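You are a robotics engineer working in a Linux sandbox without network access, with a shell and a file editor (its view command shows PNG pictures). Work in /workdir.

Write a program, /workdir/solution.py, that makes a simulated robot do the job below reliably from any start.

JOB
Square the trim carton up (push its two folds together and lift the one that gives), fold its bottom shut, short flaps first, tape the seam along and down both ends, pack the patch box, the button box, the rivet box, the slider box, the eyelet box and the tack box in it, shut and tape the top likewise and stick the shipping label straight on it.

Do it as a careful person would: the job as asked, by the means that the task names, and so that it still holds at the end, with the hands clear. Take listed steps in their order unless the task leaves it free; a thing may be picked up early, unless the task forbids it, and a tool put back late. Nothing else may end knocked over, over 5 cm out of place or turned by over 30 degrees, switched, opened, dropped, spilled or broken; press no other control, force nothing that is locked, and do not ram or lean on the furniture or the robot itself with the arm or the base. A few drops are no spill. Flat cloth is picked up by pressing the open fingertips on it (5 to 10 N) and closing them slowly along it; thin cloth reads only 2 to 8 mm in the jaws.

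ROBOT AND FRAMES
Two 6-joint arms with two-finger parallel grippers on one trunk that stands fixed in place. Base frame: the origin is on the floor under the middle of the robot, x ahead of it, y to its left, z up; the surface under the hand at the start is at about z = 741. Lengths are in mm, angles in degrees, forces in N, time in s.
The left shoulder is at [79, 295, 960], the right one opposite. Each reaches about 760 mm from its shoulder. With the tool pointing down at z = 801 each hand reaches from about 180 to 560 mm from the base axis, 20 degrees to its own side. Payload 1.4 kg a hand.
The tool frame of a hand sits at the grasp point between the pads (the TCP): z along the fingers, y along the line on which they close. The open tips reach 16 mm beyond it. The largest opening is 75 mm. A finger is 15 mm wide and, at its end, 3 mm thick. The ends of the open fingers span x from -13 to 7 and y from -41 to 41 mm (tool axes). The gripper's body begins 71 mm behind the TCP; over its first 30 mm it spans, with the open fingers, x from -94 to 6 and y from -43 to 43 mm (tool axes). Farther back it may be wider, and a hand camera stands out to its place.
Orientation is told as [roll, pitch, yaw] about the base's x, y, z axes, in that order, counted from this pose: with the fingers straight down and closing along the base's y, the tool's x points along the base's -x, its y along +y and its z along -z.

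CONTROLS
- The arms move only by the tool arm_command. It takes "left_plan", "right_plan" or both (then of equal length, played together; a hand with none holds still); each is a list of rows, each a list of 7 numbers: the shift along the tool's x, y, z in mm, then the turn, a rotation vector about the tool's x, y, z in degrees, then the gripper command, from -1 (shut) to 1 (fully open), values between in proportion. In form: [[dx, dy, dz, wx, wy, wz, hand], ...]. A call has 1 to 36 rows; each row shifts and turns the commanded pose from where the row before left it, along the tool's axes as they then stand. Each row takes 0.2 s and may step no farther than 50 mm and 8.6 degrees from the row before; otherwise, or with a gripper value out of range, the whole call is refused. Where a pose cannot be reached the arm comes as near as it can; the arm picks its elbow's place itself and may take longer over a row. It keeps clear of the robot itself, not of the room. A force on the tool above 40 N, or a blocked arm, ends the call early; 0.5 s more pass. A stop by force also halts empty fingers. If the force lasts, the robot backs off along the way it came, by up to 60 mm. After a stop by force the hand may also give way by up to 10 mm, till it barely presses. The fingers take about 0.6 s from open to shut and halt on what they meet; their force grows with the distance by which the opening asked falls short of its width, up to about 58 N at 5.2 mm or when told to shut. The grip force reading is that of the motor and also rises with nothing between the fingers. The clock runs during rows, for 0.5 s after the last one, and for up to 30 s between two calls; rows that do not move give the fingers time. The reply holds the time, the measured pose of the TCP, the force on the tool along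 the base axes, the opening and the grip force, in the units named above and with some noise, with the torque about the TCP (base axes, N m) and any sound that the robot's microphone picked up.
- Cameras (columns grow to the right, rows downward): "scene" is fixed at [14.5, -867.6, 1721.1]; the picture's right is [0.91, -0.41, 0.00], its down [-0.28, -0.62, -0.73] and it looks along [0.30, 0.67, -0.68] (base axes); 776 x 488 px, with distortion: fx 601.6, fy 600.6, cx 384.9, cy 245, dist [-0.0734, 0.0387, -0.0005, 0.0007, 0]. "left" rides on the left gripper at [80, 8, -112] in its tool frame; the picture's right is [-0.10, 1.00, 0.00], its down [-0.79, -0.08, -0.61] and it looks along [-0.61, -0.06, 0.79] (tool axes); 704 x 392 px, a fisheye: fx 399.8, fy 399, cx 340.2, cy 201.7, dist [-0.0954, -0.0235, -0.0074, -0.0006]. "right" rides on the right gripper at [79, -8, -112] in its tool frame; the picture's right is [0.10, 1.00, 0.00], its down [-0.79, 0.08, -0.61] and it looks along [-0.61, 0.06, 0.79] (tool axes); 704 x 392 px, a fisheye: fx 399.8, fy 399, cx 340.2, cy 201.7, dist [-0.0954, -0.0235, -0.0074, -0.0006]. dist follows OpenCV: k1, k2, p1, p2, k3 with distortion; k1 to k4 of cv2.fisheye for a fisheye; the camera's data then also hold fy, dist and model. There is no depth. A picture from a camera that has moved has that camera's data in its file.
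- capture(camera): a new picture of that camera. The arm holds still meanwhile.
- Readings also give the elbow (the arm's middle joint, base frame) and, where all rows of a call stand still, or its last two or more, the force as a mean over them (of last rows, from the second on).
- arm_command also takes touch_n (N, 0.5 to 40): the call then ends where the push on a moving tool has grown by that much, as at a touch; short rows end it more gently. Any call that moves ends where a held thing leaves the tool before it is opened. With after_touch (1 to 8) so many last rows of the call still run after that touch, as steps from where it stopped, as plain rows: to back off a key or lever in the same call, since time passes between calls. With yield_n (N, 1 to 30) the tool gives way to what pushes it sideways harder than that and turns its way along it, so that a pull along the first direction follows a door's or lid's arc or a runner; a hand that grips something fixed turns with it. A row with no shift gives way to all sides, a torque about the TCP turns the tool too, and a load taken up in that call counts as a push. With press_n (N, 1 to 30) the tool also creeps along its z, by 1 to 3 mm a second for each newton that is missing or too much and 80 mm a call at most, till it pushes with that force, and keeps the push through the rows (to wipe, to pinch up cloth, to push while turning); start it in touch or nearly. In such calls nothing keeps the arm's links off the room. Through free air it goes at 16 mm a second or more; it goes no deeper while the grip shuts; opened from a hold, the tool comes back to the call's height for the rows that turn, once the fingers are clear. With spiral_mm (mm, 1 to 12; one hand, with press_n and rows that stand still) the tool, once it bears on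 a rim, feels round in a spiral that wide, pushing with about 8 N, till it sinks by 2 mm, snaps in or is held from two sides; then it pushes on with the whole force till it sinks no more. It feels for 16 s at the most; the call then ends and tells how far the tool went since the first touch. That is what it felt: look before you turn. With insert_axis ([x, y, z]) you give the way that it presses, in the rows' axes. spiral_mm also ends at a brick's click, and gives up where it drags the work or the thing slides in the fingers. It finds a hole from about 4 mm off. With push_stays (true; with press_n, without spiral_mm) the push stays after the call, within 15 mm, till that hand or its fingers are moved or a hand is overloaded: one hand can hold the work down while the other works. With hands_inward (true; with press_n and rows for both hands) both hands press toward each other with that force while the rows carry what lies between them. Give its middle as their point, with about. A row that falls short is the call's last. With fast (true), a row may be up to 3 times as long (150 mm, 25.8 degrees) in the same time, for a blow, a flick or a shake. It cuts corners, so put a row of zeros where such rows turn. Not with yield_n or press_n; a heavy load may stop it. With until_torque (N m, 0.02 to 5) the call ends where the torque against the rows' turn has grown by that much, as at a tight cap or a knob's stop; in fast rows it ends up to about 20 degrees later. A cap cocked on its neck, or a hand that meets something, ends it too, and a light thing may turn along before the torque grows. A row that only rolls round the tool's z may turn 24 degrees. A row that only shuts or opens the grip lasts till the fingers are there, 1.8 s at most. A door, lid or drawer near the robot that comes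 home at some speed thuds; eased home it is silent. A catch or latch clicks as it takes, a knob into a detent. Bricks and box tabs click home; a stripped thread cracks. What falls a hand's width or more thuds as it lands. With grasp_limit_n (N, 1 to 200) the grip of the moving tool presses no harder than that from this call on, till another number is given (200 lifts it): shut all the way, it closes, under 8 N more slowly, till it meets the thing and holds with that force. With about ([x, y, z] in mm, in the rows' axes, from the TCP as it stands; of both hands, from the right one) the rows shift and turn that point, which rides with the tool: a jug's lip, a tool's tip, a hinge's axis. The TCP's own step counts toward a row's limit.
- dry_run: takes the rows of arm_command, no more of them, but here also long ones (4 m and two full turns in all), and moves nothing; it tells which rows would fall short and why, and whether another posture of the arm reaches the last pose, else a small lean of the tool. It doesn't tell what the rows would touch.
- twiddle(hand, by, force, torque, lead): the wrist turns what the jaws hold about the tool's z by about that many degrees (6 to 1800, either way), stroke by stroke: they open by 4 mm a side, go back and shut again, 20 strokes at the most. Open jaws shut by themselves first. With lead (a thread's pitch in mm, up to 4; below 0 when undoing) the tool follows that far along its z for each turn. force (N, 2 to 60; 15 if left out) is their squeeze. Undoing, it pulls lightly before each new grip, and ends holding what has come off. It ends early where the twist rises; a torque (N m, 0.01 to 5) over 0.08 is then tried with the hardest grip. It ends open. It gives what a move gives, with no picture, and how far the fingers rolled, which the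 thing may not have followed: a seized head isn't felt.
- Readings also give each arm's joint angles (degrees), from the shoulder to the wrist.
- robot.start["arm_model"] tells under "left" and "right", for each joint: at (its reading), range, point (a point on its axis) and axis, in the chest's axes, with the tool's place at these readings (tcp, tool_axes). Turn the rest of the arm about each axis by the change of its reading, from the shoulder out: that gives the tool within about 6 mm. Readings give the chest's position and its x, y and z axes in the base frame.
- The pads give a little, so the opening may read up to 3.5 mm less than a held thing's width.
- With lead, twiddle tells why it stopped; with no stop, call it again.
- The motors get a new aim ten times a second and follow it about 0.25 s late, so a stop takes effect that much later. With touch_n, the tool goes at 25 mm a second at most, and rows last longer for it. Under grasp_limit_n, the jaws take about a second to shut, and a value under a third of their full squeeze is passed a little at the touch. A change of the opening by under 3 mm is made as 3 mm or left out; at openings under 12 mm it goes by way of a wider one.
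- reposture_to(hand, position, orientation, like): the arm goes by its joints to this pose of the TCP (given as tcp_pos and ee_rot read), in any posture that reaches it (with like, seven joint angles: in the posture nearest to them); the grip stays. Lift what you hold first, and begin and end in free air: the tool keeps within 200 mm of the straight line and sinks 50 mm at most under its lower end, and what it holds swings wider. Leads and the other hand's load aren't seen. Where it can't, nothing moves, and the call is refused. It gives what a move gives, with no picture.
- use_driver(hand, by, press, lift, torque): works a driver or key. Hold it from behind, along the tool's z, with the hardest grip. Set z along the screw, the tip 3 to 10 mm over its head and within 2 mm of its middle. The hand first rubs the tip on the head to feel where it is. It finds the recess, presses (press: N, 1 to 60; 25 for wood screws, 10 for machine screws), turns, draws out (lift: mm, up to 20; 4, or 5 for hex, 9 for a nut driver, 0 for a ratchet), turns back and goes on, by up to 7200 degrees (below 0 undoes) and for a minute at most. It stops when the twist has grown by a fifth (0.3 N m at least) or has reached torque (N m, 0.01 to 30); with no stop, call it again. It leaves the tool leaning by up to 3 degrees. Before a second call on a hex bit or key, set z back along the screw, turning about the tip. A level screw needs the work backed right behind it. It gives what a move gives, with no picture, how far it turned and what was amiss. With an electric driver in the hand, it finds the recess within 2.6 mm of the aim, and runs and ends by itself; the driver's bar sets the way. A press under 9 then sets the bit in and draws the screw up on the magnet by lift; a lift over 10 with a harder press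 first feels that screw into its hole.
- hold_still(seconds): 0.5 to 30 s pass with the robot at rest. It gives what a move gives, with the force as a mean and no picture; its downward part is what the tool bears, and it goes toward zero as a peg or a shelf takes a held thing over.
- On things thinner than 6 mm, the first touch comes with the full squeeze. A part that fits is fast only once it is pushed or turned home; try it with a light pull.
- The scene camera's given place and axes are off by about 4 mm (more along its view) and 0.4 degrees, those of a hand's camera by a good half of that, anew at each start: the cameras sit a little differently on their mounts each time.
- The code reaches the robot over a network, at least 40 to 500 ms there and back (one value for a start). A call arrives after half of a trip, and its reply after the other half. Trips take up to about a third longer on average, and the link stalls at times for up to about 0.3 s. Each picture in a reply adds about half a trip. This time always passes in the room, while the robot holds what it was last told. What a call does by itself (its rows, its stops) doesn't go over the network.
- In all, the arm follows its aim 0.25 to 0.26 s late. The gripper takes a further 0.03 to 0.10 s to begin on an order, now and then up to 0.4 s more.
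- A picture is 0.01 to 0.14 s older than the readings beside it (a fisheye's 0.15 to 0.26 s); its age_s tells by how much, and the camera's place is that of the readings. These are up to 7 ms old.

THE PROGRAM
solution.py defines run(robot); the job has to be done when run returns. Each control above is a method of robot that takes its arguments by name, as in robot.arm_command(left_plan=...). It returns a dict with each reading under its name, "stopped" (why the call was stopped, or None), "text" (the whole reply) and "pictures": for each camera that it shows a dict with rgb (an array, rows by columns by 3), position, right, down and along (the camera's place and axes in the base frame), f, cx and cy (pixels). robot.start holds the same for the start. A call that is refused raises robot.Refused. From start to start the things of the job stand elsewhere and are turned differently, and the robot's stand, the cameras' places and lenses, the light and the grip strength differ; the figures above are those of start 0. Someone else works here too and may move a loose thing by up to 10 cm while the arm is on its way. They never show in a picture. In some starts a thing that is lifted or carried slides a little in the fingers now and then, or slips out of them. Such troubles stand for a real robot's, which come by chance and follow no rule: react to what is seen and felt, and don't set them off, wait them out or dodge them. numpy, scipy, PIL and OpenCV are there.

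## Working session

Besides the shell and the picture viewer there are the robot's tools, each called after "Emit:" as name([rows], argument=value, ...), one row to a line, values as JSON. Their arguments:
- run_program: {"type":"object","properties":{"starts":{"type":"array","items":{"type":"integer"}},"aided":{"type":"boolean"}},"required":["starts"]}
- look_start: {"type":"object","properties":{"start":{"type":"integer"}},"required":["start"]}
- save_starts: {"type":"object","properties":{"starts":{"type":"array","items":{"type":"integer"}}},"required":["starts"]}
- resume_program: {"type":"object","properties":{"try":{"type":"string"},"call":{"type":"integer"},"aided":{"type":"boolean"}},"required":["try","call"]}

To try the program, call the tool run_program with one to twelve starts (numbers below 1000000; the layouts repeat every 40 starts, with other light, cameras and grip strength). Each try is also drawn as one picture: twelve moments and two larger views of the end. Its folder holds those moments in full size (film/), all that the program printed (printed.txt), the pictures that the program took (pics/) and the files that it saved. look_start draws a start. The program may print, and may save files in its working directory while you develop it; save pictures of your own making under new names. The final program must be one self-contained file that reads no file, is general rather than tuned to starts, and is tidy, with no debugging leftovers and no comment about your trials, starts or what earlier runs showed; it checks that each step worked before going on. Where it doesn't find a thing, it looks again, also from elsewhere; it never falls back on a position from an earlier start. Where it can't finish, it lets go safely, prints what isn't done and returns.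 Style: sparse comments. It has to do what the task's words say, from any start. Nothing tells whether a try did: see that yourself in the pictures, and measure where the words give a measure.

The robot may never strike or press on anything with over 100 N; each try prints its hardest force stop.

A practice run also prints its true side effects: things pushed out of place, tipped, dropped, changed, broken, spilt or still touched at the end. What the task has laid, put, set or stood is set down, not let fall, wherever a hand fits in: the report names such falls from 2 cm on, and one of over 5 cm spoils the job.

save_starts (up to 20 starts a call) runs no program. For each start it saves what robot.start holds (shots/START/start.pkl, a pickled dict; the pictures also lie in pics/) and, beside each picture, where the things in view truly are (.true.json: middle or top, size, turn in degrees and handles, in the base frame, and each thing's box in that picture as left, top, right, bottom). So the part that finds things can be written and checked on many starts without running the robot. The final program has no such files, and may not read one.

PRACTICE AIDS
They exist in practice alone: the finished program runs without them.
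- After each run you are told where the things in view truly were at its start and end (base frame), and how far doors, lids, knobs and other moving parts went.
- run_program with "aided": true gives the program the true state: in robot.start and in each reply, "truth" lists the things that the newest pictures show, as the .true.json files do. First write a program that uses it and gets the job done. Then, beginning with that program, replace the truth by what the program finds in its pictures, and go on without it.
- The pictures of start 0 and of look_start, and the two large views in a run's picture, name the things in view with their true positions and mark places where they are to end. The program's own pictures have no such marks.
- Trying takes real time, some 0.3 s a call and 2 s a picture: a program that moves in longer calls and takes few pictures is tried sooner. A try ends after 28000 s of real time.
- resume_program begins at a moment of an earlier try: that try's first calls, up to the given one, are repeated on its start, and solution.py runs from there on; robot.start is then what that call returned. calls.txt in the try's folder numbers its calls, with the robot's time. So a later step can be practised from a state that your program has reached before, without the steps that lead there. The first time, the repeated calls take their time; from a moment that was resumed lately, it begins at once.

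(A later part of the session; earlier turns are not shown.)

```bash
cd /workdir && cat src/e_grips.py src/g_tape.py
```

```text
# ---------------------------------------------------------------- how the hands meet the things

PAD = V(-3, 0, 8)


def box_grip(box, axis, flip, lean=0, twist=0, off=0):
    """The jaws close along the box's length (axis 0) or width (axis 1)."""
    centre, R, half = box
    along = np.cross(R[:, 2], R[:, axis] * flip)
    side = turn(R[:, 2], twist) @ along
    H = axes(-R[:, 2] * cos(lean) - side * sin(lean), side)
    return centre + R[:, 2] * (half[2] - 9) + along * off - H @ PAD, H


def box_roll(box, flip, lean):
    """A grip, then its way, that rolls a tipped box over its far edge onto a broad side; and where the box ends."""
    centre, R, half = box
    (p, H), side = box_grip(box, 0, flip, lean), np.cross(EZ, R[:, 0] * flip)
    edge = centre - side * half[1] - EZ * half[2]
    way = [(edge + EZ * angle / 20 + T @ (p - edge), T @ H) for angle in (0, 21, 42, 62) for T in [turn(np.cross(side, EZ), angle)]]
    flat = block(edge - side * half[2] + EZ * half[1], half[[0, 2, 1]], R)
    return way, flat if half[0] > half[2] else block(flat[0], half[[2, 0, 1]], R @ rz(90))


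def slanted(lean, spin):
    return rz(spin) @ turn(EX, lean) @ R_DOWN


def depth_behind(way, R):
    """How far below a box's top the shut fingertips get behind it, before the tapering fingers meet its edge."""
    edges = np.array([(x, y, -1) for x in (0, -0.93) for y in (0.31, -0.31)]) @ R.T
    return 9 / max((edges @ way / edges[:, 2]).max(), 0.55)


def box_nudge(box, way, R, far=0):
    """The pose with the shut fingertips behind a box, or far on from there; then the way off it."""
    corner = max((R @ V(x, y, 16) for x in (7, -13) for y in (3, -3)), key=way.__matmul__)
    tip = box[0] + way * (far - np.abs(way @ box[1]) @ box[2] - 9 - (corner - R @ TIP) @ way) + EZ * (box[2][2] - depth_behind(way, R))
    pose = tip - R @ TIP, R
    return [pose, raised(pose, 35), back(raised(pose, 35), 60)]


def approach(pose, by=85, lift=50):
    return [pose, back(pose, by), raised(pose, lift)]


def holding(held, centre, R):
    """The hand's pose that brings a thing, given in the hand's frame, to a place."""
    H = R @ held[1].T
    return centre - H @ held[0], H


def in_hand(hand, centre, R):
    return hand[1].T @ (centre - hand[0]), hand[1].T @ R


def gun_grip(gun, flip):
    """Flip 1 has the camera over the handle's end; flip -1, the grip for taping, has it over the roll."""
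    origin, G = gun
    tilt = 25 if flip > 0 else 20
    fingers, closing = V(sin(tilt), 0, -cos(tilt)), EY * flip
    return origin + G @ V(-35, 0, -6), G @ np.column_stack([np.cross(closing, fingers), closing, fingers])


def gun_spheres(held):
    S = np.array([(x, 0, 0, 15) for x in range(-125, 0, 24)] + [(169, -24, z, 12) for z in (-17, 0, 17)]
                 + [(61 + 30 * cos(t), 32 + 30 * sin(t), z, 22) for t in range(0, 360, 60) for z in (-9, 9)]
                 + [(125, -10, z, 14) for z in (-16, 16)], float)
    return np.column_stack([S[:, :3] @ held[1].T + held[0], S[:, 3]])


def label_grip(label, side, pitch, off=0, up=0):
    """One finger over the label's free edge and one under it; its long side lies in the plane of the pads."""
    centre, R = label
    H = R @ turn(EY, -pitch) @ rz(side) @ axes(-EX, -EY)
    return centre + R @ V(9 + off, 0.3 * side, up) - H @ TIP, H


def nip(carton):
    """A grip on the long flap that stands up on the robot's left."""
    return carton.hinge(2)[0] + carton.seam * 40 + EZ * 62, axes(-EZ * cos(40) - carton.seam * sin(40), carton.seam)


def fingertip_on_flap(carton, i, angle, radius, lean, gap, tilt, off=0):
    """The pose, and the point of the inner fingertip, that lie on flap i folded in by angle."""
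    crease, out = carton.hinge(i)
    near = np.cross(EZ, out) * -np.sign(np.cross(EZ, out)[0])
    fingers, inward = -out * sin(lean) - EZ * cos(lean), -out * cos(lean) + EZ * sin(lean)
    R = axes(fingers * cos(tilt) - near * sin(tilt), near * cos(tilt) + fingers * sin(tilt))
    tip = V(7, (gap / 2 + 1) * np.sign(R[:, 1] @ inward), 16)
    at = crease + (EZ * cos(angle) - out * sin(angle)) * radius + (out * cos(angle) + EZ * sin(angle)) * (BOARD + off)
    return (at - R @ tip, R, opening(abs(gap))), tip


def fingertips_astride(carton, along, gap, up=0, aside=0):
    """The pose, and the point between the fingertips, with one finger on either side of the seam."""
    R = axes(-EZ * cos(35) - carton.seam * sin(35), carton.seam)
    tip = V(7, 0, 16)
    return (carton.top() + carton.seam * along + EZ * up - carton.across * aside - R @ tip, R, opening(gap)), tip


class Squaring:
    """Fingertip poses about the lying carton, measured from the crease that stays on the table."""
    FLANK, PUSHER, PRESSER = V(-3, 6.5, -2), V(-3, -37.5, 16), V(-3, 38.5, 16)
    # Angle of the rising wall, and roll and pitch of the finger that leads it.
    ARC = ((20, 18, 0), (32, 14, 0), (45, 7, 0), (60, 0, -5), (75, -8, -10), (90, -16, -17), (102, -24, -23), (112, -28, -28))

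    def __init__(self, carton, pitch=0):
        self.right, self.far, self.pitch = -carton.seam, -carton.end, pitch
        self.pivot = V(*carton.centre[:2], TABLE + 1) + self.right * (LONG - SHORT * cos(carton.shear))

    def butt(self, tip):
        """Takes the carton to lie against the left fingertip."""
        self.pivot = self.pivot + self.right * ((tip - self.pivot) @ self.right + 2 * LONG + 4)

    def finger(self, u, h, roll, pitch=0, point=TIP, grip=SHUT):
        R = turn(self.far, roll) @ axes(-EZ, -self.far) @ turn(EY, pitch)
        return (self.pivot + self.right * u + EZ * h - R @ point, R, grip), point

    def left_fold(self, off=0, h=1):
        return self.finger(-2 * LONG - 4 - off, h, -52)

    def right_fold(self, off, h=1):
        return self.finger(2 * SHORT + off, h - 10 * sin(self.pitch), np.interp(h, (5, 30), (36, 22)), self.pitch)

    def arc(self, angle, roll, pitch, off=0):
        return self.finger((2 * SHORT + 2) * cos(angle) + off, (2 * SHORT + 2) * sin(angle) + 2, roll, min(pitch, self.pitch), self.FLANK)

    def astride(self, angle, point=PUSHER, off=0, up=0):
        """The open right hand over the risen fold: one finger behind its wall, the other on top."""
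        u = 171 * cos(angle) + 3 * sin(angle) - 26 * min(0.4, cos(angle) / sin(angle))
        return self.finger(u + off, 170 * sin(angle) - 18 + up, 22, 0, self.PUSHER, OPEN)[0], point

    def on_top(self, s, near, pitch, h=8):
        (p, *rest), point = self.finger(-190 if s == "left" else 90, h, -20 * SIGN[s], pitch)
        return (p - self.far * near, *rest), point

    def key_poses(self, s):
        if s == "left":
            return [pose for pose, _ in (self.left_fold(14), self.left_fold(14, 45), self.left_fold(120, 70))]
        return [pose for pose, _ in (self.right_fold(20), self.right_fold(20, 45), *(self.arc(*row) for row in self.ARC[1::2]),
                                     *map(self.astride, (60, 90, 135)))]


class Clamp:
    """The carton held between the shut fingertips of both hands, by its end walls (axis 0) or long walls (axis 1)."""
    LEAN = 38

    def __init__(self, carton, axis, place, R):
        self.start, self.axis = carton, axis
        spin = rotvec(R @ carton.R.T)
        self.way = [carton.rested(carton.centre[:2] * (1 - f) + V(*place) * f, from_rotvec(spin * f) @ carton.R, 17)
                    for f in np.linspace(0, 1, 10)] + [carton.rested(place, R, -8)]
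        centres, _, halves = zip(*carton.panels())
        self.hub = carton.R.T @ (np.average(centres, 0, [h[0] * h[1] for h in halves]) - carton.centre) + 12 * R[2]

    def hand(self, s, carton, camera, pitch, off=0):
        """The pose, the way out of the wall and the touching point."""
        out = self.start.R[:, self.axis] * np.sign(self.start.R[1, self.axis]) * SIGN[s]
        along = unit(np.cross(out * SIGN[s], EZ)) * sin(pitch) - EZ * cos(pitch)
        out, along = (carton.R @ self.start.R.T @ v for v in (out, along))
        H = axes(along * cos(self.LEAN) - out * sin(self.LEAN), np.cross(along, out) * SIGN[s] * camera)
        tip = TIP + EY * 3 * np.sign(-H[:, 1] @ out)
        at = carton.centre + carton.R @ self.hub + out * ((LONG, SHORT)[self.axis] + BOARD + off)
        return (at - H @ tip, H, SHUT), out, tip

    def options(self, s):
        stages = [(self.start, 35), (self.start, 0), *((c, 0) for c in self.way[1::2] + self.way[-1:]), (self.way[-1], 35)]
        for how in ((camera, pitch) for camera in (-1, 1) for pitch in range(80, -51, -5)):
            yield how, [self.hand(s, carton, *how, off)[0] for carton, off in stages]


class Taping:
    """Commands for the gun's roller and the left fingertips, measured from the middle of the carton's top."""

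    def __init__(self, arms, carton, held):
        self.arms, self.carton, self.held = arms, carton, held
        self.roller, self.top, self.trim, self.cut = held[0] + held[1] @ ROLLER, carton.top(), np.zeros(3), False

    def astride(self, along, gap, up=0, aside=0, force=0):
        pose, tip = fingertips_astride(self.carton, along, gap, up, aside)
        return self.arms.bend("left", pose, -EZ * force, tip)

    def beside(self, force, off=0):
        pose, tip = fingertip_on_flap(self.carton, 0, 90, 34, 35, 0, 30, off)
        return self.arms.bend("left", pose, -EZ * force, tip)

    def gun(self, along, up, lean, push=0, lift=0):
        seam = self.carton.seam
        ahead, roll_side = -EZ * cos(lean) - seam * sin(lean), EZ * sin(lean) - seam * cos(lean)
        G = np.column_stack([ahead, roll_side, np.cross(ahead, roll_side)])
        at = self.top + seam * along + EZ * up + self.trim
        return self.arms.bend("right", holding(self.held, at - G @ ROLLER, G), seam * push + EZ * lift, self.roller)

    def place(self):
        """How far the roller has got along the seam, across it and up."""
        return (self.arms.point("right", self.roller) - self.top) @ self.carton.R

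    def roll(self, *rows, level=False):
        """Leads the roller on, making up for its sideways drift, and with level also for its height."""
        for row in rows:
            with suppress(HeldBack):
                self.arms.go(right=self.gun(*row), step=8)
            self.cut |= "snap" in str(self.arms.last.get("heard"))
            _, across, up = self.place()
            self.trim -= 0.6 * (self.carton.across * across + EZ * (up - row[1]) * level)
            note("roll %s" % (row,), REC.job, roller=self.roller)

    # ------------------------------------------------------------ the tape gun

    def look_for_gun(self, views=()):
        self.gun = self.look_for(GUN, partial(find_gun, table=self.table), "right", views)
        self.arms.room["gun"] = gun_blocks(*self.gun)

    def see_gun(self, guess):
        view = self.arms.picture("right")
        gun = fit_gun(view, guess)
        note("gun", keep=("gun", [view], guess), found=gun)
        if gun is None:
            raise Failed("the tape gun is not where it was")
        self.gun, self.arms.room["gun"] = gun, gun_blocks(*gun)

    def gun_room(self, flip, *guns):
        with self.arms.supposing(opening(60), "gun", "table"):
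            return min(self.arms.ease("right", approach(gun_grip(gun, flip), 90, 40)) for gun in guns)

    def take_gun(self, flip, height=40):
        arms, self.handled = self.arms, GUN
        note("gun room %.0f" % self.gun_room(flip, self.gun))
        if self.gun_room(flip, self.gun) < -8:
            raise Failed("the hand does not get at the tape gun")
        arms.travel(right=back(gun_grip(self.gun, flip), 90), grip=opening(60), still=2)
        self.see_gun(self.gun)
        gun, pose = self.gun, gun_grip(self.gun, flip)
        arms.reach("right", back(pose, 35), 2, 20)
        self.see_gun(gun)
        if abs((self.gun[0] - gun[0]) @ gun[1][:, 1]) > 8 or norm(self.gun[0] - gun[0]) > 20:
            raise Failed("the tape gun has been moved")
        arms.room["gun"] = []
        arms.reach("right", pose, 2)
        if not 18 < arms.jaws("right", SHUT, grasp_limit_n=200) < 25:
            raise Failed("the tape gun is not in the fingers")
        self.gun, self.gun_home, self.gun_held, self.taken_at["right"] = gun, self.gun_home or gun, in_hand(pose, *gun), pose
        arms.holds["right"], arms.load["right"] = arms.width("right"), gun_spheres(self.gun_held)
        arms.weight["right"] = 4.4, self.gun_held[0] + self.gun_held[1] @ V(45, 15, 0)
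        arms.go(right=[raised(pose, 12), raised(pose, 25), self.above(pose, height)], step=25)

    def above(self, pose, height):
        return self.arms.first_in_reach("right", *(raised(pose, by) for by in range(height, 39, -20)))

    def put_gun(self, gun, height=40):
        arms = self.arms
        pose = holding(self.gun_held, *gun)
        arms.travel(right=self.above(pose, height), speed=0.7)
        arms.go(right=[raised(pose, by) for by in (40, 25, 12, 3)], step=25)
        arms.release("right")
        arms.go(right=pose, rows=4)
        arms.jaws("right", opening(60))
        arms.go(right=[back(pose, 90)] * 3)
        self.see_gun(gun)
        self.handled = None

    def regrip_spot(self):
        feeder, aside = self.arms.room["feeder"], self.taping_place()[0][1]
        spots = itertools.product(range(270, 411, 20), range(-680, -419, 20), range(15, 76, 10))
        for x, y, yaw in sorted(spots, key=lambda spot: abs(spot[0] - 330) + abs(spot[1] + 470 - aside) / 2 + abs(spot[2] - 45)):
            gun = V(x, y, GUN_HEIGHT) + rz(yaw) @ EX * 35, rz(yaw)
            blocks = gun_blocks(*gun)
            if (self.table.holds(footprint(blocks[1:]), -8) and footprint(blocks)[:, 1].max() < aside - 225
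                    and apart(blocks, feeder) > 22 and min(self.gun_room(flip, gun) for flip in (1, -1)) > 8):
                return gun
        raise Failed("there is no room to regrip the tape gun")

    def move_gun(self, goal, within):
        for _ in range(3):
            if self.gun_home and norm(self.gun[0] - goal[0]) < within and self.gun[1][:, 0] @ goal[1][:, 0] > cos(10):
                return
            self.take_gun(max((1, -1), key=lambda flip: min(self.gun_room(flip, self.gun, goal), 8)))
            self.put_gun(goal)
        raise Failed("the tape gun does not stay where it is put")

    def ready_gun(self):
        """Lays the gun down turned, so that it can be taken in the grip for taping."""
        self.move_gun(self.regrip_spot(), 20)

    def return_gun(self):
        self.move_gun(self.gun_home, 24)

    def hold_flaps(self, plan):
        arms = self.arms
        arms.travel(left=plan.astride(50, 72, 85), grip=opening(72))
        self.carton.flaps[[0, 2]] = 90
        arms.room["carton"] = []
        arms.go(left=[plan.astride(50, gap, up, 0, force) for up, gap, force in ((50, 72, 2), (35, 62, 12), (18, 52, 15), (0, 48, 17))], step=10)
        self.expect(self.carton)

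    def see_roller(self, plan):
        """The gun may sag and slide in the fingers: takes over where the other hand's camera sees its roller."""
        arms = self.arms
        arms.travel(right=plan.gun(-140, 35, -3), speed=0.7, still=4)
        view, (p, R) = arms.picture("left"), arms.pose("right")
        seen = fit_roller(view, p + R @ plan.roller, self.carton.across)
        note("roller %s" % (seen is not None and I((seen - p - R @ plan.roller) @ self.carton.R)), keep=("roller", [view], self.carton, self.gun_held, (p, R)))
        if seen is not None:
            roller = (seen - p) @ R
            G = turn(EY, np.clip(math.degrees(np.cross(unit(plan.roller), unit(roller))[1]), -4, 4)) @ plan.held[1]
            self.gun_held = plan.held = roller - G @ ROLLER, G
            plan.roller = roller

    def run_tape(self, plan):
        """Up the far end, along the seam and down the near end, where tilting the gun back cuts the tape; tells whether it ran in one piece."""
        arms = self.arms
        note("over the seam", self, roller=plan.roller, cams=SIDES)
        arms.go(right=[plan.gun(*row, -3) for row in ((-160, 17), (-169, -10), (-172, -43))], step=15)
        plan.roll((-155, -49, -3), (-138, -49, -3, 2), (-136, -49, -3, 5), (-136, -39, -3, 5, 1), level=True)
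        plan.cut = False
        plan.roll((-136, -28, -3, 5, 1), level=True)
        plan.roll((-136, -14, -2, 5, 1), (-136, -6, -1, 1.5, 1), (-135, 10, 1, 1, 0))
        for along, up in ((-122, 13), (-115, 17), (-108, 21), (-101, 25)):
            plan.roll((along, up, 3, 1, -2))
            if plan.place()[0] > 11 - LONG:
                break
        plan.roll((along + 12, 12, 4, 1, -7), (-80, 12, 6, 1, -8), (-48, 12, 7, 1, -10))
        arms.go(left=[plan.astride(60, 48, 12), plan.astride(50, 0, 20, 52), plan.beside(0, 12), plan.beside(16)], step=12)
        plan.roll((-10, 12, 9, 1, -8), (30, 12, 15, 1, -7), (65, 12, 24, 1, -7), (92, 12, 33, 1, -6))
        plan.top[2] += np.clip(plan.place()[2] - 8, 0, 12)
        plan.roll((108, 12, 40, 0, -5), (124, 10, 47, 0, -2))
        plan.roll((136, -4, 51), (136, -22, 52), (134, -22, 52, -2), (134, -24, 52, -5, -1), level=True)
        plan.roll((134, -35, 51, -6, -2))
        whole = not plan.cut
        plan.roll((134, -46, 47, -6, -2))
        plan.cut = False
        for lean in range(42, 17, -4):
            if plan.cut:
                break
            plan.roll((134, -46, lean, -4, -1))
        plan.roll((134, -46, lean), (155, -46, lean), (170, -36, lean))
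        arms.go(left=plan.beside(0, 60))
        arms.travel(left=ASIDE)
        arms.go(right=[plan.gun(*row) for row in ((170, 0, 25), (160, 70, 25), (160, 120, 15))], step=15)
        return whole

    def bare_share(self, s):
        """Looks how much tape is missing down the end wall on a hand's side."""
        arms, carton = self.arms, self.carton
        out = carton.seam * SIGN[s]
        at = carton.top() + out * LONG - EZ * 45
        for far, up, aside, spin in itertools.product((140, 100, 60), (115, 175), (0, 60, -60, 120), (0, 40, -40, 80, -80, 120, -120)):
            q = arms.gaze(s, at + out * far + EZ * up + carton.across * aside, at, spin)
            if q is not None and arms.kin[s].margin(q) > 5 and arms.clearance({OTHER[s]: arms.aim(OTHER[s]), s: q}, [s]) > 25:
                arms.travel(still=2, **{s: q})
                view = arms.picture(s)
                note("end", keep=("end", [view], carton, SIGN[s]))
                arms.travel(**{s: WATCH[0]})
                note("bare %s" % bare_end(view, carton, out))
                return bare_end(view, carton, out)
        return 0

    def tape(self):
        if not self.taped:
            if self.gun_room(-1, self.gun) < 4:
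                self.ready_gun()
            if self.carton.flaps[[0, 2]].min() < 40:
                self.fold_long_flaps()
            self.settle(*self.taping_place(), *((13, 2.5) if self.strips else (22, 4)))
            rest = self.gun
            self.take_gun(-1, 160)
            plan, self.strips = Taping(self.arms, self.carton, self.gun_held), self.strips + 1
            self.hold_flaps(plan)
            self.see_roller(plan)
            self.taped = self.run_tape(plan) or self.strips > 2
            self.put_gun(rest, 160)
        is_shut = self.watch().flaps[[0, 2]].min() >= 80
        self.taped = self.taped and is_shut and all(self.bare_share(s) <= (self.strips > 2) / 2 for s in SIDES)
        if not self.taped:
            raise Failed("the tape does not hold along the seam and down both ends")
        self.carton.flaps[[0, 2]], self.loose = 90, ()
```

```bash
cd /workdir && W=230 ./lg.sh 116 32 "== 1" | head -60; tail -32 runs/116_start32/log.txt | head -0
```

```text
== 1 make room for the carton: call 118, t=239 (real 196)
#118 flat carton from 374,-112,747 0 room 22,-36 to 340,-110,747 0 room 22,-12
#120 both 0 | l u-263 h1 F 2,-3 | r u186 h4 F 1,1
#121 both 5 | l u-247 h1 F 3,-3 | r u164 h5 F -2,0
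#122 both 8 | l u-248 h1 F 6,-2 | r u162 h41 F -4,2
#123 both 12 | l u-249 h2 F 10,-2 | r u162 h43 F -8,0
#124 both 16 | l u-249 h2 F 13,-2 | r u163 h43 F -12,1
#125 both 20 | l u-251 h2 F 17,-2 | r u161 h44 F -15,1
#126 both 24 | l u-252 h2 F 20,-2 | r u162 h45 F -19,0
  SHORT #127 right row 1 (row 1: the arm would meet the robot's body; short by 3.0 mm and 1.0 degrees)
#127 TROUBLE an arm was stopped square_up:1668>open_up:1632>squeeze:1611>go:416>play:396
  SHORT #130 right row 1 (row 1: the arm would meet the robot's body; short by 11.0 mm and 3.0 degrees)
#130 TROUBLE an arm was stopped recover:1535>let_go:1528>go:416>play:396
  SHORT #133 right row 1 (row 1: the arm would meet the robot's body; short by 20.0 mm and 5.0 degrees)
#133 TROUBLE an arm was stopped recover:1535>let_go:1528>go:416>play:396
  SHORT #134 left  row 3 (row 3: joint 4 at its end (1 is at the shoulder); short by 8.0 mm and 5.0 degrees)
  SHORT #135 left  row 1 (row 1: joint 4 at its end (1 is at the shoulder); short by 4.0 mm and 4.0 degrees)
  SHORT #137 right row 1 (row 1: the arm would meet the robot's body; short by 14.0 mm and 0.0 degrees)
#137 TROUBLE an arm was stopped recover:1535>let_go:1529>go:416>play:396
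  SHORT #139 right row 1 (row 1: the arm would meet the robot's body; short by 14.0 mm and 0.0 degrees)
#139 TROUBLE an arm was stopped recover:1535>let_go:1529>go:416>play:396
  SHORT #141 right row 1 (row 1: the arm would meet the robot's body; short by 14.0 mm and 0.0 degrees)
#141 TROUBLE an arm was stopped recover:1535>let_go:1529>go:416>play:396
  SHORT #143 right row 1 (row 1: the arm would meet the robot's body; short by 13.0 mm and 0.0 degrees)
#143 TROUBLE an arm was stopped recover:1535>let_go:1529>go:416>play:396
FAILED #143 square the carton up: an arm was stopped
```

```bash
cd /workdir && W=170 ./lg.sh 116 36 "== 16" | grep -v "^#[0-9]* roll (" | head -70
```

```text
== 16 fold the long top flaps: call 606, t=1169 (real 66)
#606 gun room 34
#608 gun 355,-499,769 45 e -2,1,0 -0.4 tilt 0 sup 39,100,21
#610 gun 358,-497,769 45 e 2,0,0 -0.4 tilt 0 sup 44,100,18
#618 roller 0,2,17 sup 82
#618 over the seam at -135,7,40 F 0,1,2 w 21.8 lean -5
  KEY #624 heard snap, rip
  KEY #652 heard snap, rip
  KEY #654 heard snap
#665 gun 368,-490,769 45 e -2,1,0 -0.1 tilt 0 sup 39,100,21
#668 watch C 420,-58,794 yaw 52 up 0,0,100 sh 92 fl 90,93,90,98|90,106,90,106 e -2,1,1 -0.7 sh 0 fl 0,-2,0,1 sup 43,-1,73
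#668 TROUBLE the tape does not hold along the seam and down both ends tape:1971
#674 watch C 421,-58,794 yaw 52 up 0,0,100 sh 93 fl 90,93,90,98|90,106,90,106 e 0,1,1 -0.6 sh 1 fl 0,-2,0,1 sup 41,0,164
#674 gun room 33
#676 gun 368,-491,769 45 e -3,0,0 -0.1 tilt 0 sup 39,100,21
#679 gun 381,-479,769 45 e 15,0,0 -0.4 tilt 0 sup 39,100,17
#688 roller 0,5,24 sup 100
#688 over the seam at -137,11,49 F 0,0,1 w 21.8 lean -5
  KEY #694 heard snap, rip
  KEY #705 heard snap
  SHORT #709 right row 8 (row 8: the arm would meet the other arm; short by 6.0 mm and 1.0 degrees)
  SHORT #710 right row 1 (row 1: the arm would meet the other arm; short by 6.0 mm and 1.0 degrees)
  SHORT #711 right row 1 (row 1: the arm would meet the other arm; short by 6.0 mm and 1.0 degrees)
  SHORT #712 right row 1 (row 1: the arm would meet the other arm; short by 7.0 mm and 1.0 degrees)
  SHORT #713 right row 1 (row 1: the arm would meet the other arm; short by 8.0 mm and 1.0 degrees)
  SHORT #714 right row 1 (row 1: the arm would meet the other arm; short by 7.0 mm and 1.0 degrees)
  SHORT #715 right row 1 (row 1: the arm would meet the other arm; short by 8.0 mm and 1.0 degrees)
  SHORT #716 right row 2 (row 2: the arm would meet the other arm; short by 4.0 mm and 1.0 degrees)
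  KEY #730 heard snap
  STOP #733 stopped in row 6 (right hand): the force on the tool passed its limit at 49 N (the readings are from after the stop); the commanded pose is now the me
#733 TROUBLE an arm was stopped tape:1967>put_gun:1850>go:416>play:396
#739 WARN drift right [ 2.5 -1.8  5.  -3.6  1.9  1.2]
#744 watch C 386,-125,794 yaw 45 up 0,0,100 sh 92 fl 86,93,41,98|90,106,90,106 e 127,-398,3 48.4 sh 0 fl -4,-1,-49,1 sup -9,-81,138 8,-53,105
#744 TROUBLE the carton is not to be seen recover:1538>watch:1496
#750 watch C 393,-123,794 yaw 53 up 0,0,100 sh 89 fl 88,93,42,98|90,106,90,106 e 134,-397,3 57.0 sh -3 fl -2,-1,-48,1 sup -8,-81,139 9,-52,109
#750 TROUBLE the carton is not to be seen recover:1538>watch:1496
#756 watch C 390,-119,794 yaw 63 up 0,0,100 sh 98 fl 75,93,48,98|90,106,90,106 e 131,-393,3 66.4 sh 6 fl -15,-1,-42,1 sup -9,-79,143 6,-41,103
#756 TROUBLE the carton is not to be seen recover:1538>watch:1496
#762 watch C 407,-125,794 yaw 48 up 0,0,100 sh 89 fl 87,93,37,98|90,106,90,106 e 148,-398,3 51.7 sh -3 fl -3,-1,-53,1 sup -8,-82,137 9,-46,102
#762 TROUBLE the carton is not to be seen recover:1538>watch:1496
#768 watch C 374,-115,794 yaw 39 up 0,0,100 sh 101 fl 87,93,36,98|90,106,90,106 e 115,-389,3 43.0 sh 9 fl -3,-1,-54,1 sup -11,-81,134 6,-42,104
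#768 TROUBLE the carton is not to be seen recover:1538>watch:1496
FAILED #768 tape the top: the carton is not to be seen
```

View /workdir/runs/116_start36/film.png

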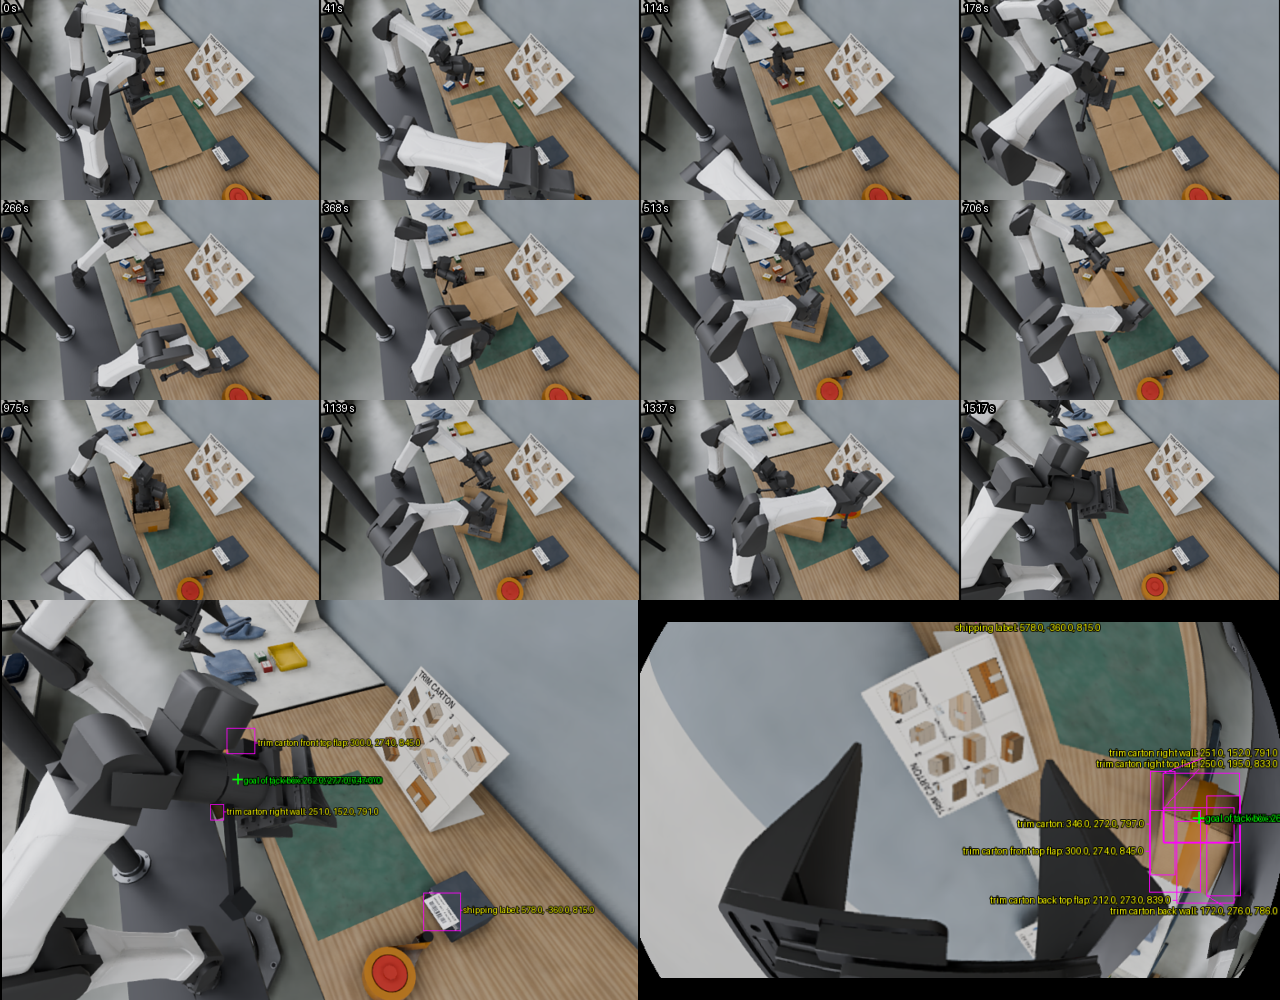

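```bash
cd /workdir && grep -E "^#[0-9]+ (roller|over the seam|gun )" runs/116_start36/log.txt | cut -c1-120; W=120 ./lg.sh 116 36 "^#618 roller" "^#665" | grep -E "roll|KEY" | cut -c1-100; grep -h " roller " runs/11[36]_start*/log.txt runs/1[01][0-9]_start*/log.txt 2>/dev/null | awk '{print $3}' | awk -F, '{print $3}' | sort -n | uniq -c | tr '\n' ';'
```

```text
#174 gun room 50
#176 gun 485,-566,769 3 e -4,0,0 -0.9 tilt 0 sup 42,77,50
#179 gun 480,-566,769 3 e -8,1,0 -0.6 tilt 0 sup 33,34,47
#189 gun 355,-494,769 44 e 5,2,0 -0.7 tilt 0 sup 43,59,51
#262 gun room 35
#264 gun 352,-501,769 44 e -2,0,0 -0.6 tilt 0 sup 41,100,21
#267 gun 365,-489,769 44 e 16,-1,0 -0.9 tilt 0 sup 40,99,18
#276 roller 0,2,-1 sup 73
#276 over the seam at -138,2,30 F 0,1,1 w 21.8 lean -4
#317 gun 355,-498,769 45 e -2,1,0 0.1 tilt 0 sup 37,100,21
#606 gun room 34
#608 gun 355,-499,769 45 e -2,1,0 -0.4 tilt 0 sup 39,100,21
#610 gun 358,-497,769 45 e 2,0,0 -0.4 tilt 0 sup 44,100,18
#618 roller 0,2,17 sup 82
#618 over the seam at -135,7,40 F 0,1,2 w 21.8 lean -5
#665 gun 368,-490,769 45 e -2,1,0 -0.1 tilt 0 sup 39,100,21
#674 gun room 33
#676 gun 368,-491,769 45 e -3,0,0 -0.1 tilt 0 sup 39,100,21
#679 gun 381,-479,769 45 e 15,0,0 -0.4 tilt 0 sup 39,100,17
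#688 roller 0,5,24 sup 100
#688 over the seam at -137,11,49 F 0,0,1 w 21.8 lean -5
#618 roller 0,2,17 sup 82
#620 roll (-155, -49, -3) at -151,3,-57 F 0,1,1 w 21.8 lean -4
#621 roll (-138, -49, -3, 2) at -134,1,-51 F 2,1,1 w 21.8 lean -4
#622 roll (-136, -49, -3, 5) at -137,2,-50 F 4,1,1 w 21.8 lean -4
#623 roll (-136, -39, -3, 5, 1) at -136,1,-42 F 4,1,2 w 21.8 lean -4
  KEY #624 heard snap, rip
#624 roll (-136, -28, -3, 5, 1) at -136,-1,-28 F 4,1,2 w 21.8 lean -4
#625 roll (-136, -14, -2, 5, 1) at -136,-2,-14 F 4,2,2 w 21.8 lean -3
#626 roll (-136, -6, -1, 1.5, 1) at -131,-4,-3 F 1,2,2 w 21.8 lean -2
#627 roll (-135, 10, 1, 1, 0) at -130,0,8 F 1,2,2 w 21.8 lean -0
#628 roll (-122, 13, 3, 1, -2) at -131,3,12 F 2,1,0 w 21.8 lean 3
#629 roll (-115, 17, 3, 1, -2) at -128,1,17 F 2,1,0 w 21.8 lean 4
#630 roll (-108, 21, 3, 1, -2) at -121,-3,24 F 2,1,-1 w 21.8 lean 4
#631 roll (-101, 25, 3, 1, -2) at -92,1,26 F 1,1,-1 w 21.8 lean 1
#632 roll (-89, 12, 4, 1, -7) at -83,-5,27 F 1,-1,-9 w 21.8 lean 3
#633 roll (-80, 12, 6, 1, -8) at -81,-5,26 F 1,0,-9 w 21.8 lean 6
#634 roll (-48, 12, 7, 1, -10) at -56,-2,27 F 1,0,-10 w 21.8 lean 8
#636 roll (-10, 12, 9, 1, -8) at -14,-3,27 F 1,1,-8 w 21.8 lean 10
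#637 roll (30, 12, 15, 1, -7) at 29,-2,27 F 1,1,-7 w 21.8 lean 15
#638 roll (65, 12, 24, 1, -7) at 66,3,26 F 1,0,-8 w 21.8 lean 23
#639 roll (92, 12, 33, 1, -6) at 90,5,24 F 1,0,-6 w 21.8 lean 33
#640 roll (108, 12, 40, 0, -5) at 104,13,22 F 1,1,-3 w 21.8 lean 40
#641 roll (124, 10, 47, 0, -2) at 123,2,20 F 1,1,0 w 21.8 lean 46
#642 roll (136, -4, 51) at 133,-3,19 F 0,0,0 w 21.8 lean 51
#643 roll (136, -22, 52) at 129,-10,19 F -1,0,-5 w 21.8 lean 53
#644 roll (134, -22, 52, -2) at 103,8,18 F -1,1,-7 w 21.8 lean 59
#645 roll (134, -24, 52, -5, -1) at 69,33,16 F -2,0,-9 w 21.8 lean 67
#646 roll (134, -35, 51, -6, -2) at 42,36,11 F -2,0,-12 w 22.0 lean 75
#647 roll (134, -46, 47, -6, -2) at 24,26,10 F -1,-1,-13 w 22.2 lean 73
#648 roll (134, -46, 42, -4, -1) at 20,5,8 F -1,-3,-15 w 22.6 lean 67
#649 roll (134, -46, 38, -4, -1) at 16,-11,5 F 0,-2,-14 w 23.6 lean 62
#650 roll (134, -46, 34, -4, -1) at 17,-15,5 F -1,-4,-16 w 23.8 lean 57
#651 roll (134, -46, 30, -4, -1) at 16,-18,6 F -2,-5,-17 w 24.0 lean 52
  KEY #652 heard snap, rip
#652 roll (134, -46, 26, -4, -1) at 16,-34,10 F 1,-4,-16 w 24.0 lean 47
#653 roll (134, -46, 22) at 45,-59,20 F 4,-5,-15 w 24.0 lean 38
  KEY #654 heard snap
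#654 roll (155, -46, 22) at 154,-48,-11 F 2,2,-7 w 21.8 lean 22
#655 roll (170, -36, 22) at 181,36,-69 F 0,3,2 w 21.8 lean 20
      1 -2;      3 -1;      1 0;      6 2;      3 3;      5 4;      9 5;     11 6;     11 7;      2 9;      2 17;      2 24;
```

```bash
cd /workdir && cat devlib.py | head -210
```

```text
# ======== dev only
import json, pickle, base64, traceback, time as _time
np.set_printoptions(suppress=True, linewidth=200, precision=1)
_LOG = open("log.txt", "w")
_print = print
def print(*a):
    _print(*a, file=_LOG, flush=True)
def I(v):
    return ",".join("%d" % round(x) for x in np.ravel(v))
def to_rpy(R):
    return Rot.from_matrix(R @ R_DOWN.T).as_euler("xyz", degrees=True)
KNOWN = ("taken","stopped","text","pictures","truth","time_s","chest position","chest axes")
REC = None
def freeze(job):
    a = job.arms
    d = {k: (type(v).__name__, dict(vars(v))) if type(v).__name__ in ("Carton", "Table") else ("", v) for k, v in vars(job).items() if k != "arms"}
    return base64.b64encode(pickle.dumps((d, a.error, a.weight, a.load, a.room, a.slack, a.holds, a.gain))).decode()
def thaw(job, text):
    a = job.arms; fixed = {k: a.room[k] for k in ("fixed", "table")}
    d, a.error, a.weight, a.load, a.room, a.slack, a.holds, a.gain = pickle.loads(base64.b64decode(text)); a.room.update(fixed)
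    for k, (cls, v) in d.items():
        if cls: o = object.__new__(globals()[cls]); o.__dict__.update(v); v = o
        setattr(job, k, v)
class Rec:
    def __init__(self, r):
        global REC; REC = self
        self._r, self.n, self.job = r, RESUME["n"] if RESUME else 0, None
        self.start, self.Refused = r.start, r.Refused
        self.mock = hasattr(type(r), "mock"); self.heard = []
        self.f = open("state.txt", "w"); self.cur = {t["name"]: t for t in r.start.get("truth", [])}; self.truth = dict(self.cur)
        if RESUME: self.start.update({k: v for k, v in RESUME["last"].items() if k not in r.start})
        self.start.setdefault("arm_model", MODEL); self.start.setdefault("chest position", [0, 0, 960])
    def write(self, out={}, stopped=(), step=None):
        a = self.job.arms
        cmd = {s: [a.sent[s][0].tolist(), a.sent[s][1].tolist()] for s in SIDES}
        for s in stopped: cmd[s] = [out[s + "_tcp_pos"], rpy(*out[s + "_ee_rot"]).tolist()]
        last = {k: v for k, v in {**a.last, **out}.items() if k.startswith(SIDES) or k == "time_s"}
        if not self.mock: self.f.write(json.dumps({"n": self.n, "step": step, "cmd": cmd, "grip": a.grip, "last": last, "job": freeze(self.job)}) + "\n"); self.f.flush()
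    def __getattr__(self, name):
        def call(**kw):
            out = getattr(self._r, name)(**kw); self.n += 1
            if name == "capture": self.cur = {t["name"]: t for t in out.get("truth", [])}; self.truth.update(self.cur)
            if out.get("stopped"): print("  STOP #%d" % self.n, out["stopped"][:150])
            for k in out:
                if "out of reach" in k: print("  SHORT #%d" % self.n, k[:5], str(out[k])[:200])
                if k not in KNOWN and not k.startswith("stop") and not k.startswith(SIDES) and not str(out[k]).replace("rip", "").strip(", ") == "": print("  KEY #%d" % self.n, k, str(out[k])[:200])
            self.write(out, [s for s in SIDES if out.get("stopped") and s + "_plan" in kw])
            return out
        return call
def mkjob(robot):
    r = Rec(robot); job = r.job = Job(r); a = job.arms
    if r.mock: robot.a, robot.rec = a, r
    if RESUME:
        a.sent = {s: (np.array(v[0]), np.array(v[1])) for s, v in RESUME["cmd"].items()}; a.grip = RESUME["grip"]
        thaw(job, RESUME["job"])
        a.correct(a.error)
    return job
def play(job, first, last=99):
    for k, (what, step) in enumerate(steps(job)):
        if first <= k <= last:
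            t = _time.time()
            try: trouble = carry_out(job, step)
            except Exception as e:
                if REC.mock: raise
                print("CRASH #%d" % REC.n, repr(e), where(e)); return False
            if trouble:
                print("FAILED #%d %s: %s" % (REC.n, what, trouble)); return False
            REC.write(step=k)
            print("== %d %s: call %d, t=%.0f (real %.0f)" % (k, what, REC.n, job.arms.last["time_s"], _time.time() - t))
    return True
def where(e):
    return ">".join("%s:%d" % (f.name, f.lineno) for f in traceback.extract_tb(e.__traceback__)[1:])
_picture = Arms.picture
def picture(self, camera):
    cam = _picture(self, camera); cam.truth, cam.n = dict(REC.cur), REC.n; return cam
Arms.picture = picture
def dump(kind, views, *args):
    if REC.mock: return
    vs = [{**vars(v), "rgb": cv2.imencode(".png", v.rgb)[1]} for v in views]
    args = [("Carton", vars(x)) if isinstance(x, Carton) else x for x in args]
    pickle.dump((kind, [{k: x for k, x in v.items() if k in ("rgb","p","R","f","c","k","fish","h","w","side","joints","mount","robot","truth","n","gain")} for v in vs], args), open("see_%03d_%s.pkl" % (REC.n, kind), "wb"))
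def seen(views):
    return {n: t for v in views for n, t in v.truth.items()}
def against(text, found, T):
    if not found: return " NONE"
    if isinstance(found, (bool, np.bool_)): return " in the carton"
    if isinstance(found, Carton):
        K = true_carton(T, found) if T else None
        return " " + show(found) + (" e %s %.1f sh %.0f fl %s" % (I(found.centre - K.centre), found.yaw - K.yaw, found.shear - K.shear, I((found.flaps - K.flaps)[:4])) if K else "")
    out = " %s %.0f" % (I(found[0]), heading(found[1][:, 0])) + (" h%d" % (2 * found[2][2]) if len(found) > 2 else "")
    name = "red tape gun" if text.startswith("gun") else "shipping label" if text.startswith("label") else " ".join(text.split()[:2])
    t = T.get(name)
    if t:
        c = V(*t["handles"][0]) + rz(t["yaw"]) @ EX * 65 if "gun" in name else V(*t["centre"])
        out += " e %s %.1f tilt %s" % (I((found[0] - c) @ found[1]), wrap(heading(found[1][:, 0]) - t["yaw"] - 90 * ("label" in name), 180), t.get("tilt"))
    return out
SUPPORT = []
def note(text, job=None, *frame, roller=None, cams=(), clamp=None, keep=None, found=0, check=None, error=None):
    if not text: return
    if text.startswith("   support"): SUPPORT.append(text.split()[-1]); return
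    if error:
        if REC.mock: raise error
        text += " %s %s" % (error, where(error))
    if keep: dump(*keep)
    if not isinstance(found, int) or found is True: text += against(text, found, seen(keep[1]) if keep else REC.truth if "found" in text else REC.cur)
    if check:
        T = seen(check); text += " table %d %d %d" % (job.table.near, job.table.left, job.table.right)
        for n, f in [("carton", job.carton), ("gun", job.gun), ("label", job.label), *job.boxes.items()]: text += "\n     " + n + against(n, f, T)
    elif job and not REC.mock:
        a = job.arms; C = job.carton
        if frame:
            pivot, right = frame
            for s in SIDES: pt = TIP if s == "left" or a.grip[s] < 0 else Squaring.PUSHER; P = a.point(s, pt) - pivot; F = a.force(s, pt); text += " | %s u%d h%d F %d,%d" % (s[0], P @ right, P[2], F @ right, F[2])
        if clamp:
            for s in SIDES: text += " | %s %s F %s" % (s[0], I(a.point(s, TIP)), I(a.force(s, TIP)))
        if roller is not None:
            text += " at %s F %s w %.1f" % (I((a.point("right", roller) - C.top()) @ C.R), I(a.force("right", roller) @ C.R), a.width("right")); G = a.pose("right")[1] @ job.gun_held[1]; text += " lean %.0f" % np.degrees(np.arctan2(-G[:, 0] @ C.seam, -G[2, 0]))
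        if SPY:
            for c in cams: dump("note", [a.picture(c)], text, C, job.gun_held)
            a.picture("scene")
        K = (SPY or text == "packed") and REC.cur and true_carton(REC.cur, C)
        if K:
            text += "  >" + show(K)
            if text.startswith("packed"): text += "".join("\n     %s %s %s" % (n, I((V(*t["centre"]) - K.centre) @ K.R), t["tilt"]) for n, t in REC.cur.items() if n in BOXES and norm((V(*t["centre"]) - K.centre)[:2]) < 120)
    if SUPPORT: text += " sup " + " ".join(SUPPORT); SUPPORT.clear()
    print("#%d" % REC.n, text)
SPY = False
def true_carton(T, like):
    """The true carton, labelled as near as possible to the carton 'like'."""
    names = ("front", "left", "back", "right")
    g = [v["now"] if "back" not in k else 180 - v["now"] for k, v in T.items() if k.endswith("wall") and k.startswith("trim")]
    g = g[0] if g else 90
    d = V(-cos(g), sin(g), 0) * 86.5
    L = {"front": -d, "back": d, "left": V(-121.5, 0, 0), "right": V(121.5, 0, 0)}
    d = V(cos(g), sin(g), 0) * 86.5; L["front"], L["back"] = -d, d
    A, B, W = [], [], []
    for n, t in T.items():
        k = n.split()
        if n == "trim carton": A.append(L["front"]); B.append(t["centre"])
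        elif n.startswith("trim carton") and k[-1] == "wall": A.append(L[k[2]]); B.append(t["centre"])
        elif n.startswith("trim carton") and k[-1] == "flap":
            A.append(L[k[2]] + EZ * (50.5 if k[2] in ("front", "back") else 47) * (1 if k[3] == "top" else -1)); B.append(t["pivot"])
    if len(A) < 3: return None
    A, B = np.array(A, float), np.array(B, float)
    best = None
    for sx in (1, -1):
        A2 = A * V(sx, 1, 1)
        r, e = Rot.align_vectors(B - B.mean(0), A2 - A2.mean(0))
        if best is None or e < best[0] - 1 or (sx == HAND and e < best[0] + 1): best = (e, r.as_matrix(), A2, sx)
    e, R, A2, sx = best
    c = B.mean(0) - R @ A2.mean(0)
    S = max((np.diag(s) for s in ((1, 1, 1), (-1, -1, 1), (1, -1, -1), (-1, 1, -1))), key=lambda S: np.trace(like.R.T @ R @ S))
    g = g if sx == 1 else 180 - g
    out = Carton(c, R @ S, g if S[2, 2] > 0 else 180 - g, like.flaps)
    for i, o in enumerate((-EY, EX, EY, -EX)):
        o = S @ o
        nm = "front" if o[1] < -.5 else "back" if o[1] > .5 else "right" if o[0] * sx > 0 else "left"
        for k, top in ((i, S[2, 2] > 0), (i + 4, S[2, 2] < 0)):
            t = T.get("trim carton %s %s flap" % (nm, "top" if top else "bottom"))
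            if t: out.flaps[k] = t["now"]
    out.err = e
    return out
HAND = 1
def show(C):
    return "C %s yaw %.0f up %s sh %.0f fl %s|%s" % (I(C.centre), C.yaw, I(C.R[2] * 100), C.shear, I(C.flaps[:4]), I(C.flaps[4:]))

def level(C):
    up = np.argmax(np.abs(C.R[2])); axis = np.cross(C.R[:, up] * np.sign(C.R[2, up]), EZ)
    R = from_rotvec(np.degrees(axis)) @ C.R
    return Carton(C.centre, R, C.shear, C.flaps)
LAYOUT = dict(near=[223,178,273,268,223,328,223,223,178,198,223,178,223,268,178,220,220,220,173,220, 273,268,173,268,223,223,178,223,223,218], edge=[512,567,562,467,417,607,462,512,512,562,512,512,462,612,467,417,467,467,562,467, 612,517,612,512,462,612,512,467,512,417], foot=[685,660,730,680,660,770,690,690,630,640,700,585,675,745,615,665,640,680,655,655, 744,744,632,734,690,692,636,698,682,664], leaf={20:(49,-2),21:(76,-1),22:(20,10),23:(-56,-2),24:(-37,0),25:(146,2),26:(56,1),27:(-72,-6),28:(-27,-1),29:(-178,5)},
  label=[(613,-339),(567,-272),(538,-352),(643,-463),(528,-514),(582,-309),(523,-462),(516,-414),(450,-415),(571,-299),(529,-416),(449,-405),(498,-456),(558,-303),(450,-465),(540,-513),(483,-465),(671,-459),(516,-362),(580,-399),(609,-307),(588,-416),(442,-306),(540,-406),(486,-451),(547,-315),(568,-332),(522,-450),(500,-415),(643,-555)])
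MODEL = {'left': {'at': [14.68, 11.43, 0.0, 97.04, 71.39, 90.0, 14.83], 'range': [[-148.0, 173.0], [-88.0, 118.0], [0.0, 0.0], [2.0, 175.0], [-88.0, 88.0], [2.0, 178.0], [-118.0, 118.0]], 'point': [[60.0, 300.0, -40.9], [79.3, 294.9, 0.0], [79.3, 294.9, 0.0], [130.0, 281.6, 258.8], [373.1, 217.9, 238.0], [411.5, 207.9, 164.1], [373.4, 217.9, 128.7]], 'axis': [[0.0, 0.0, -1.0], [0.2535, 0.9673, 0.0], [0.0, 0.0, 0.0], [0.2535, 0.9673, 0.0], [0.2535, 0.9673, 0.0], [0.9673, -0.2535, 0.0024], [-0.0023, 0.0007, 1.0]], 'slides': [False, False, False, False, False, False, False], 'tcp': [329.7, 217.7, -2.4], 'tool_axes': [[-1.0, -0.0025, -0.0023], [-0.0025, 1.0, -0.0007], [0.0023, -0.0007, -1.0]]}, 'right': {'at': [44.82, 18.21, 0.0, 88.3, 73.09, 90.15, 44.75], 'range': [[-148.0, 173.0], [-88.0, 118.0], [0.0, 0.0], [2.0, 175.0], [-88.0, 88.0], [2.0, 178.0], [-118.0, 118.0]], 'point': [[60.0, -300.0, -40.9], [74.2, -285.9, 0.0], [74.2, -285.9, 0.0], [132.7, -227.7, 250.8], [311.4, -50.2, 238.7], [339.8, -22.0, 165.0], [312.0, -49.7, 129.4]], 'axis': [[0.0, 0.0, 1.0], [-0.7049, 0.7093, 0.0], [0.0, 0.0, 0.0], [-0.7049, 0.7093, 0.0], [-0.7049, 0.7093, 0.0], [-0.7093, -0.7049, -0.0071], [0.0069, 0.0031, -1.0]], 'slides': [False, False, False, False, False, False, False], 'tcp': [268.9, -49.3, -1.9], 'tool_axes': [[-1.0, -0.0012, -0.0069], [-0.0012, 1.0, 0.0031], [0.0069, 0.0031, -1.0]]}}
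def inspect(job, top=True):
    a, C = job.arms, job.carton
    for s, way in (("left", 1), ("right", -1)):
        at = C.top() + C.seam * way * 123 - EZ * 40; best = None
        for d, h, side, spin in itertools.product((140, 100, 60), (110, 170), (0, 60, -60, 120), (0, 40, -40, 80, -80, 120, -120)):
            q = a.gaze(s, at + C.seam * way * d + EZ * h + C.across * side, at, spin)
            if q is not None and a.kin[s].margin(q) > 5 and a.clearance({OTHER[s]: a.aim(OTHER[s]), s: q}, [s]) > 15: best = q; break
        if best is not None:
            a.travel(still=2, grip=OPEN, **{s: best}); dump("inspect", [a.picture(s)], C, way); a.travel(**{s: WATCH[0]})
```

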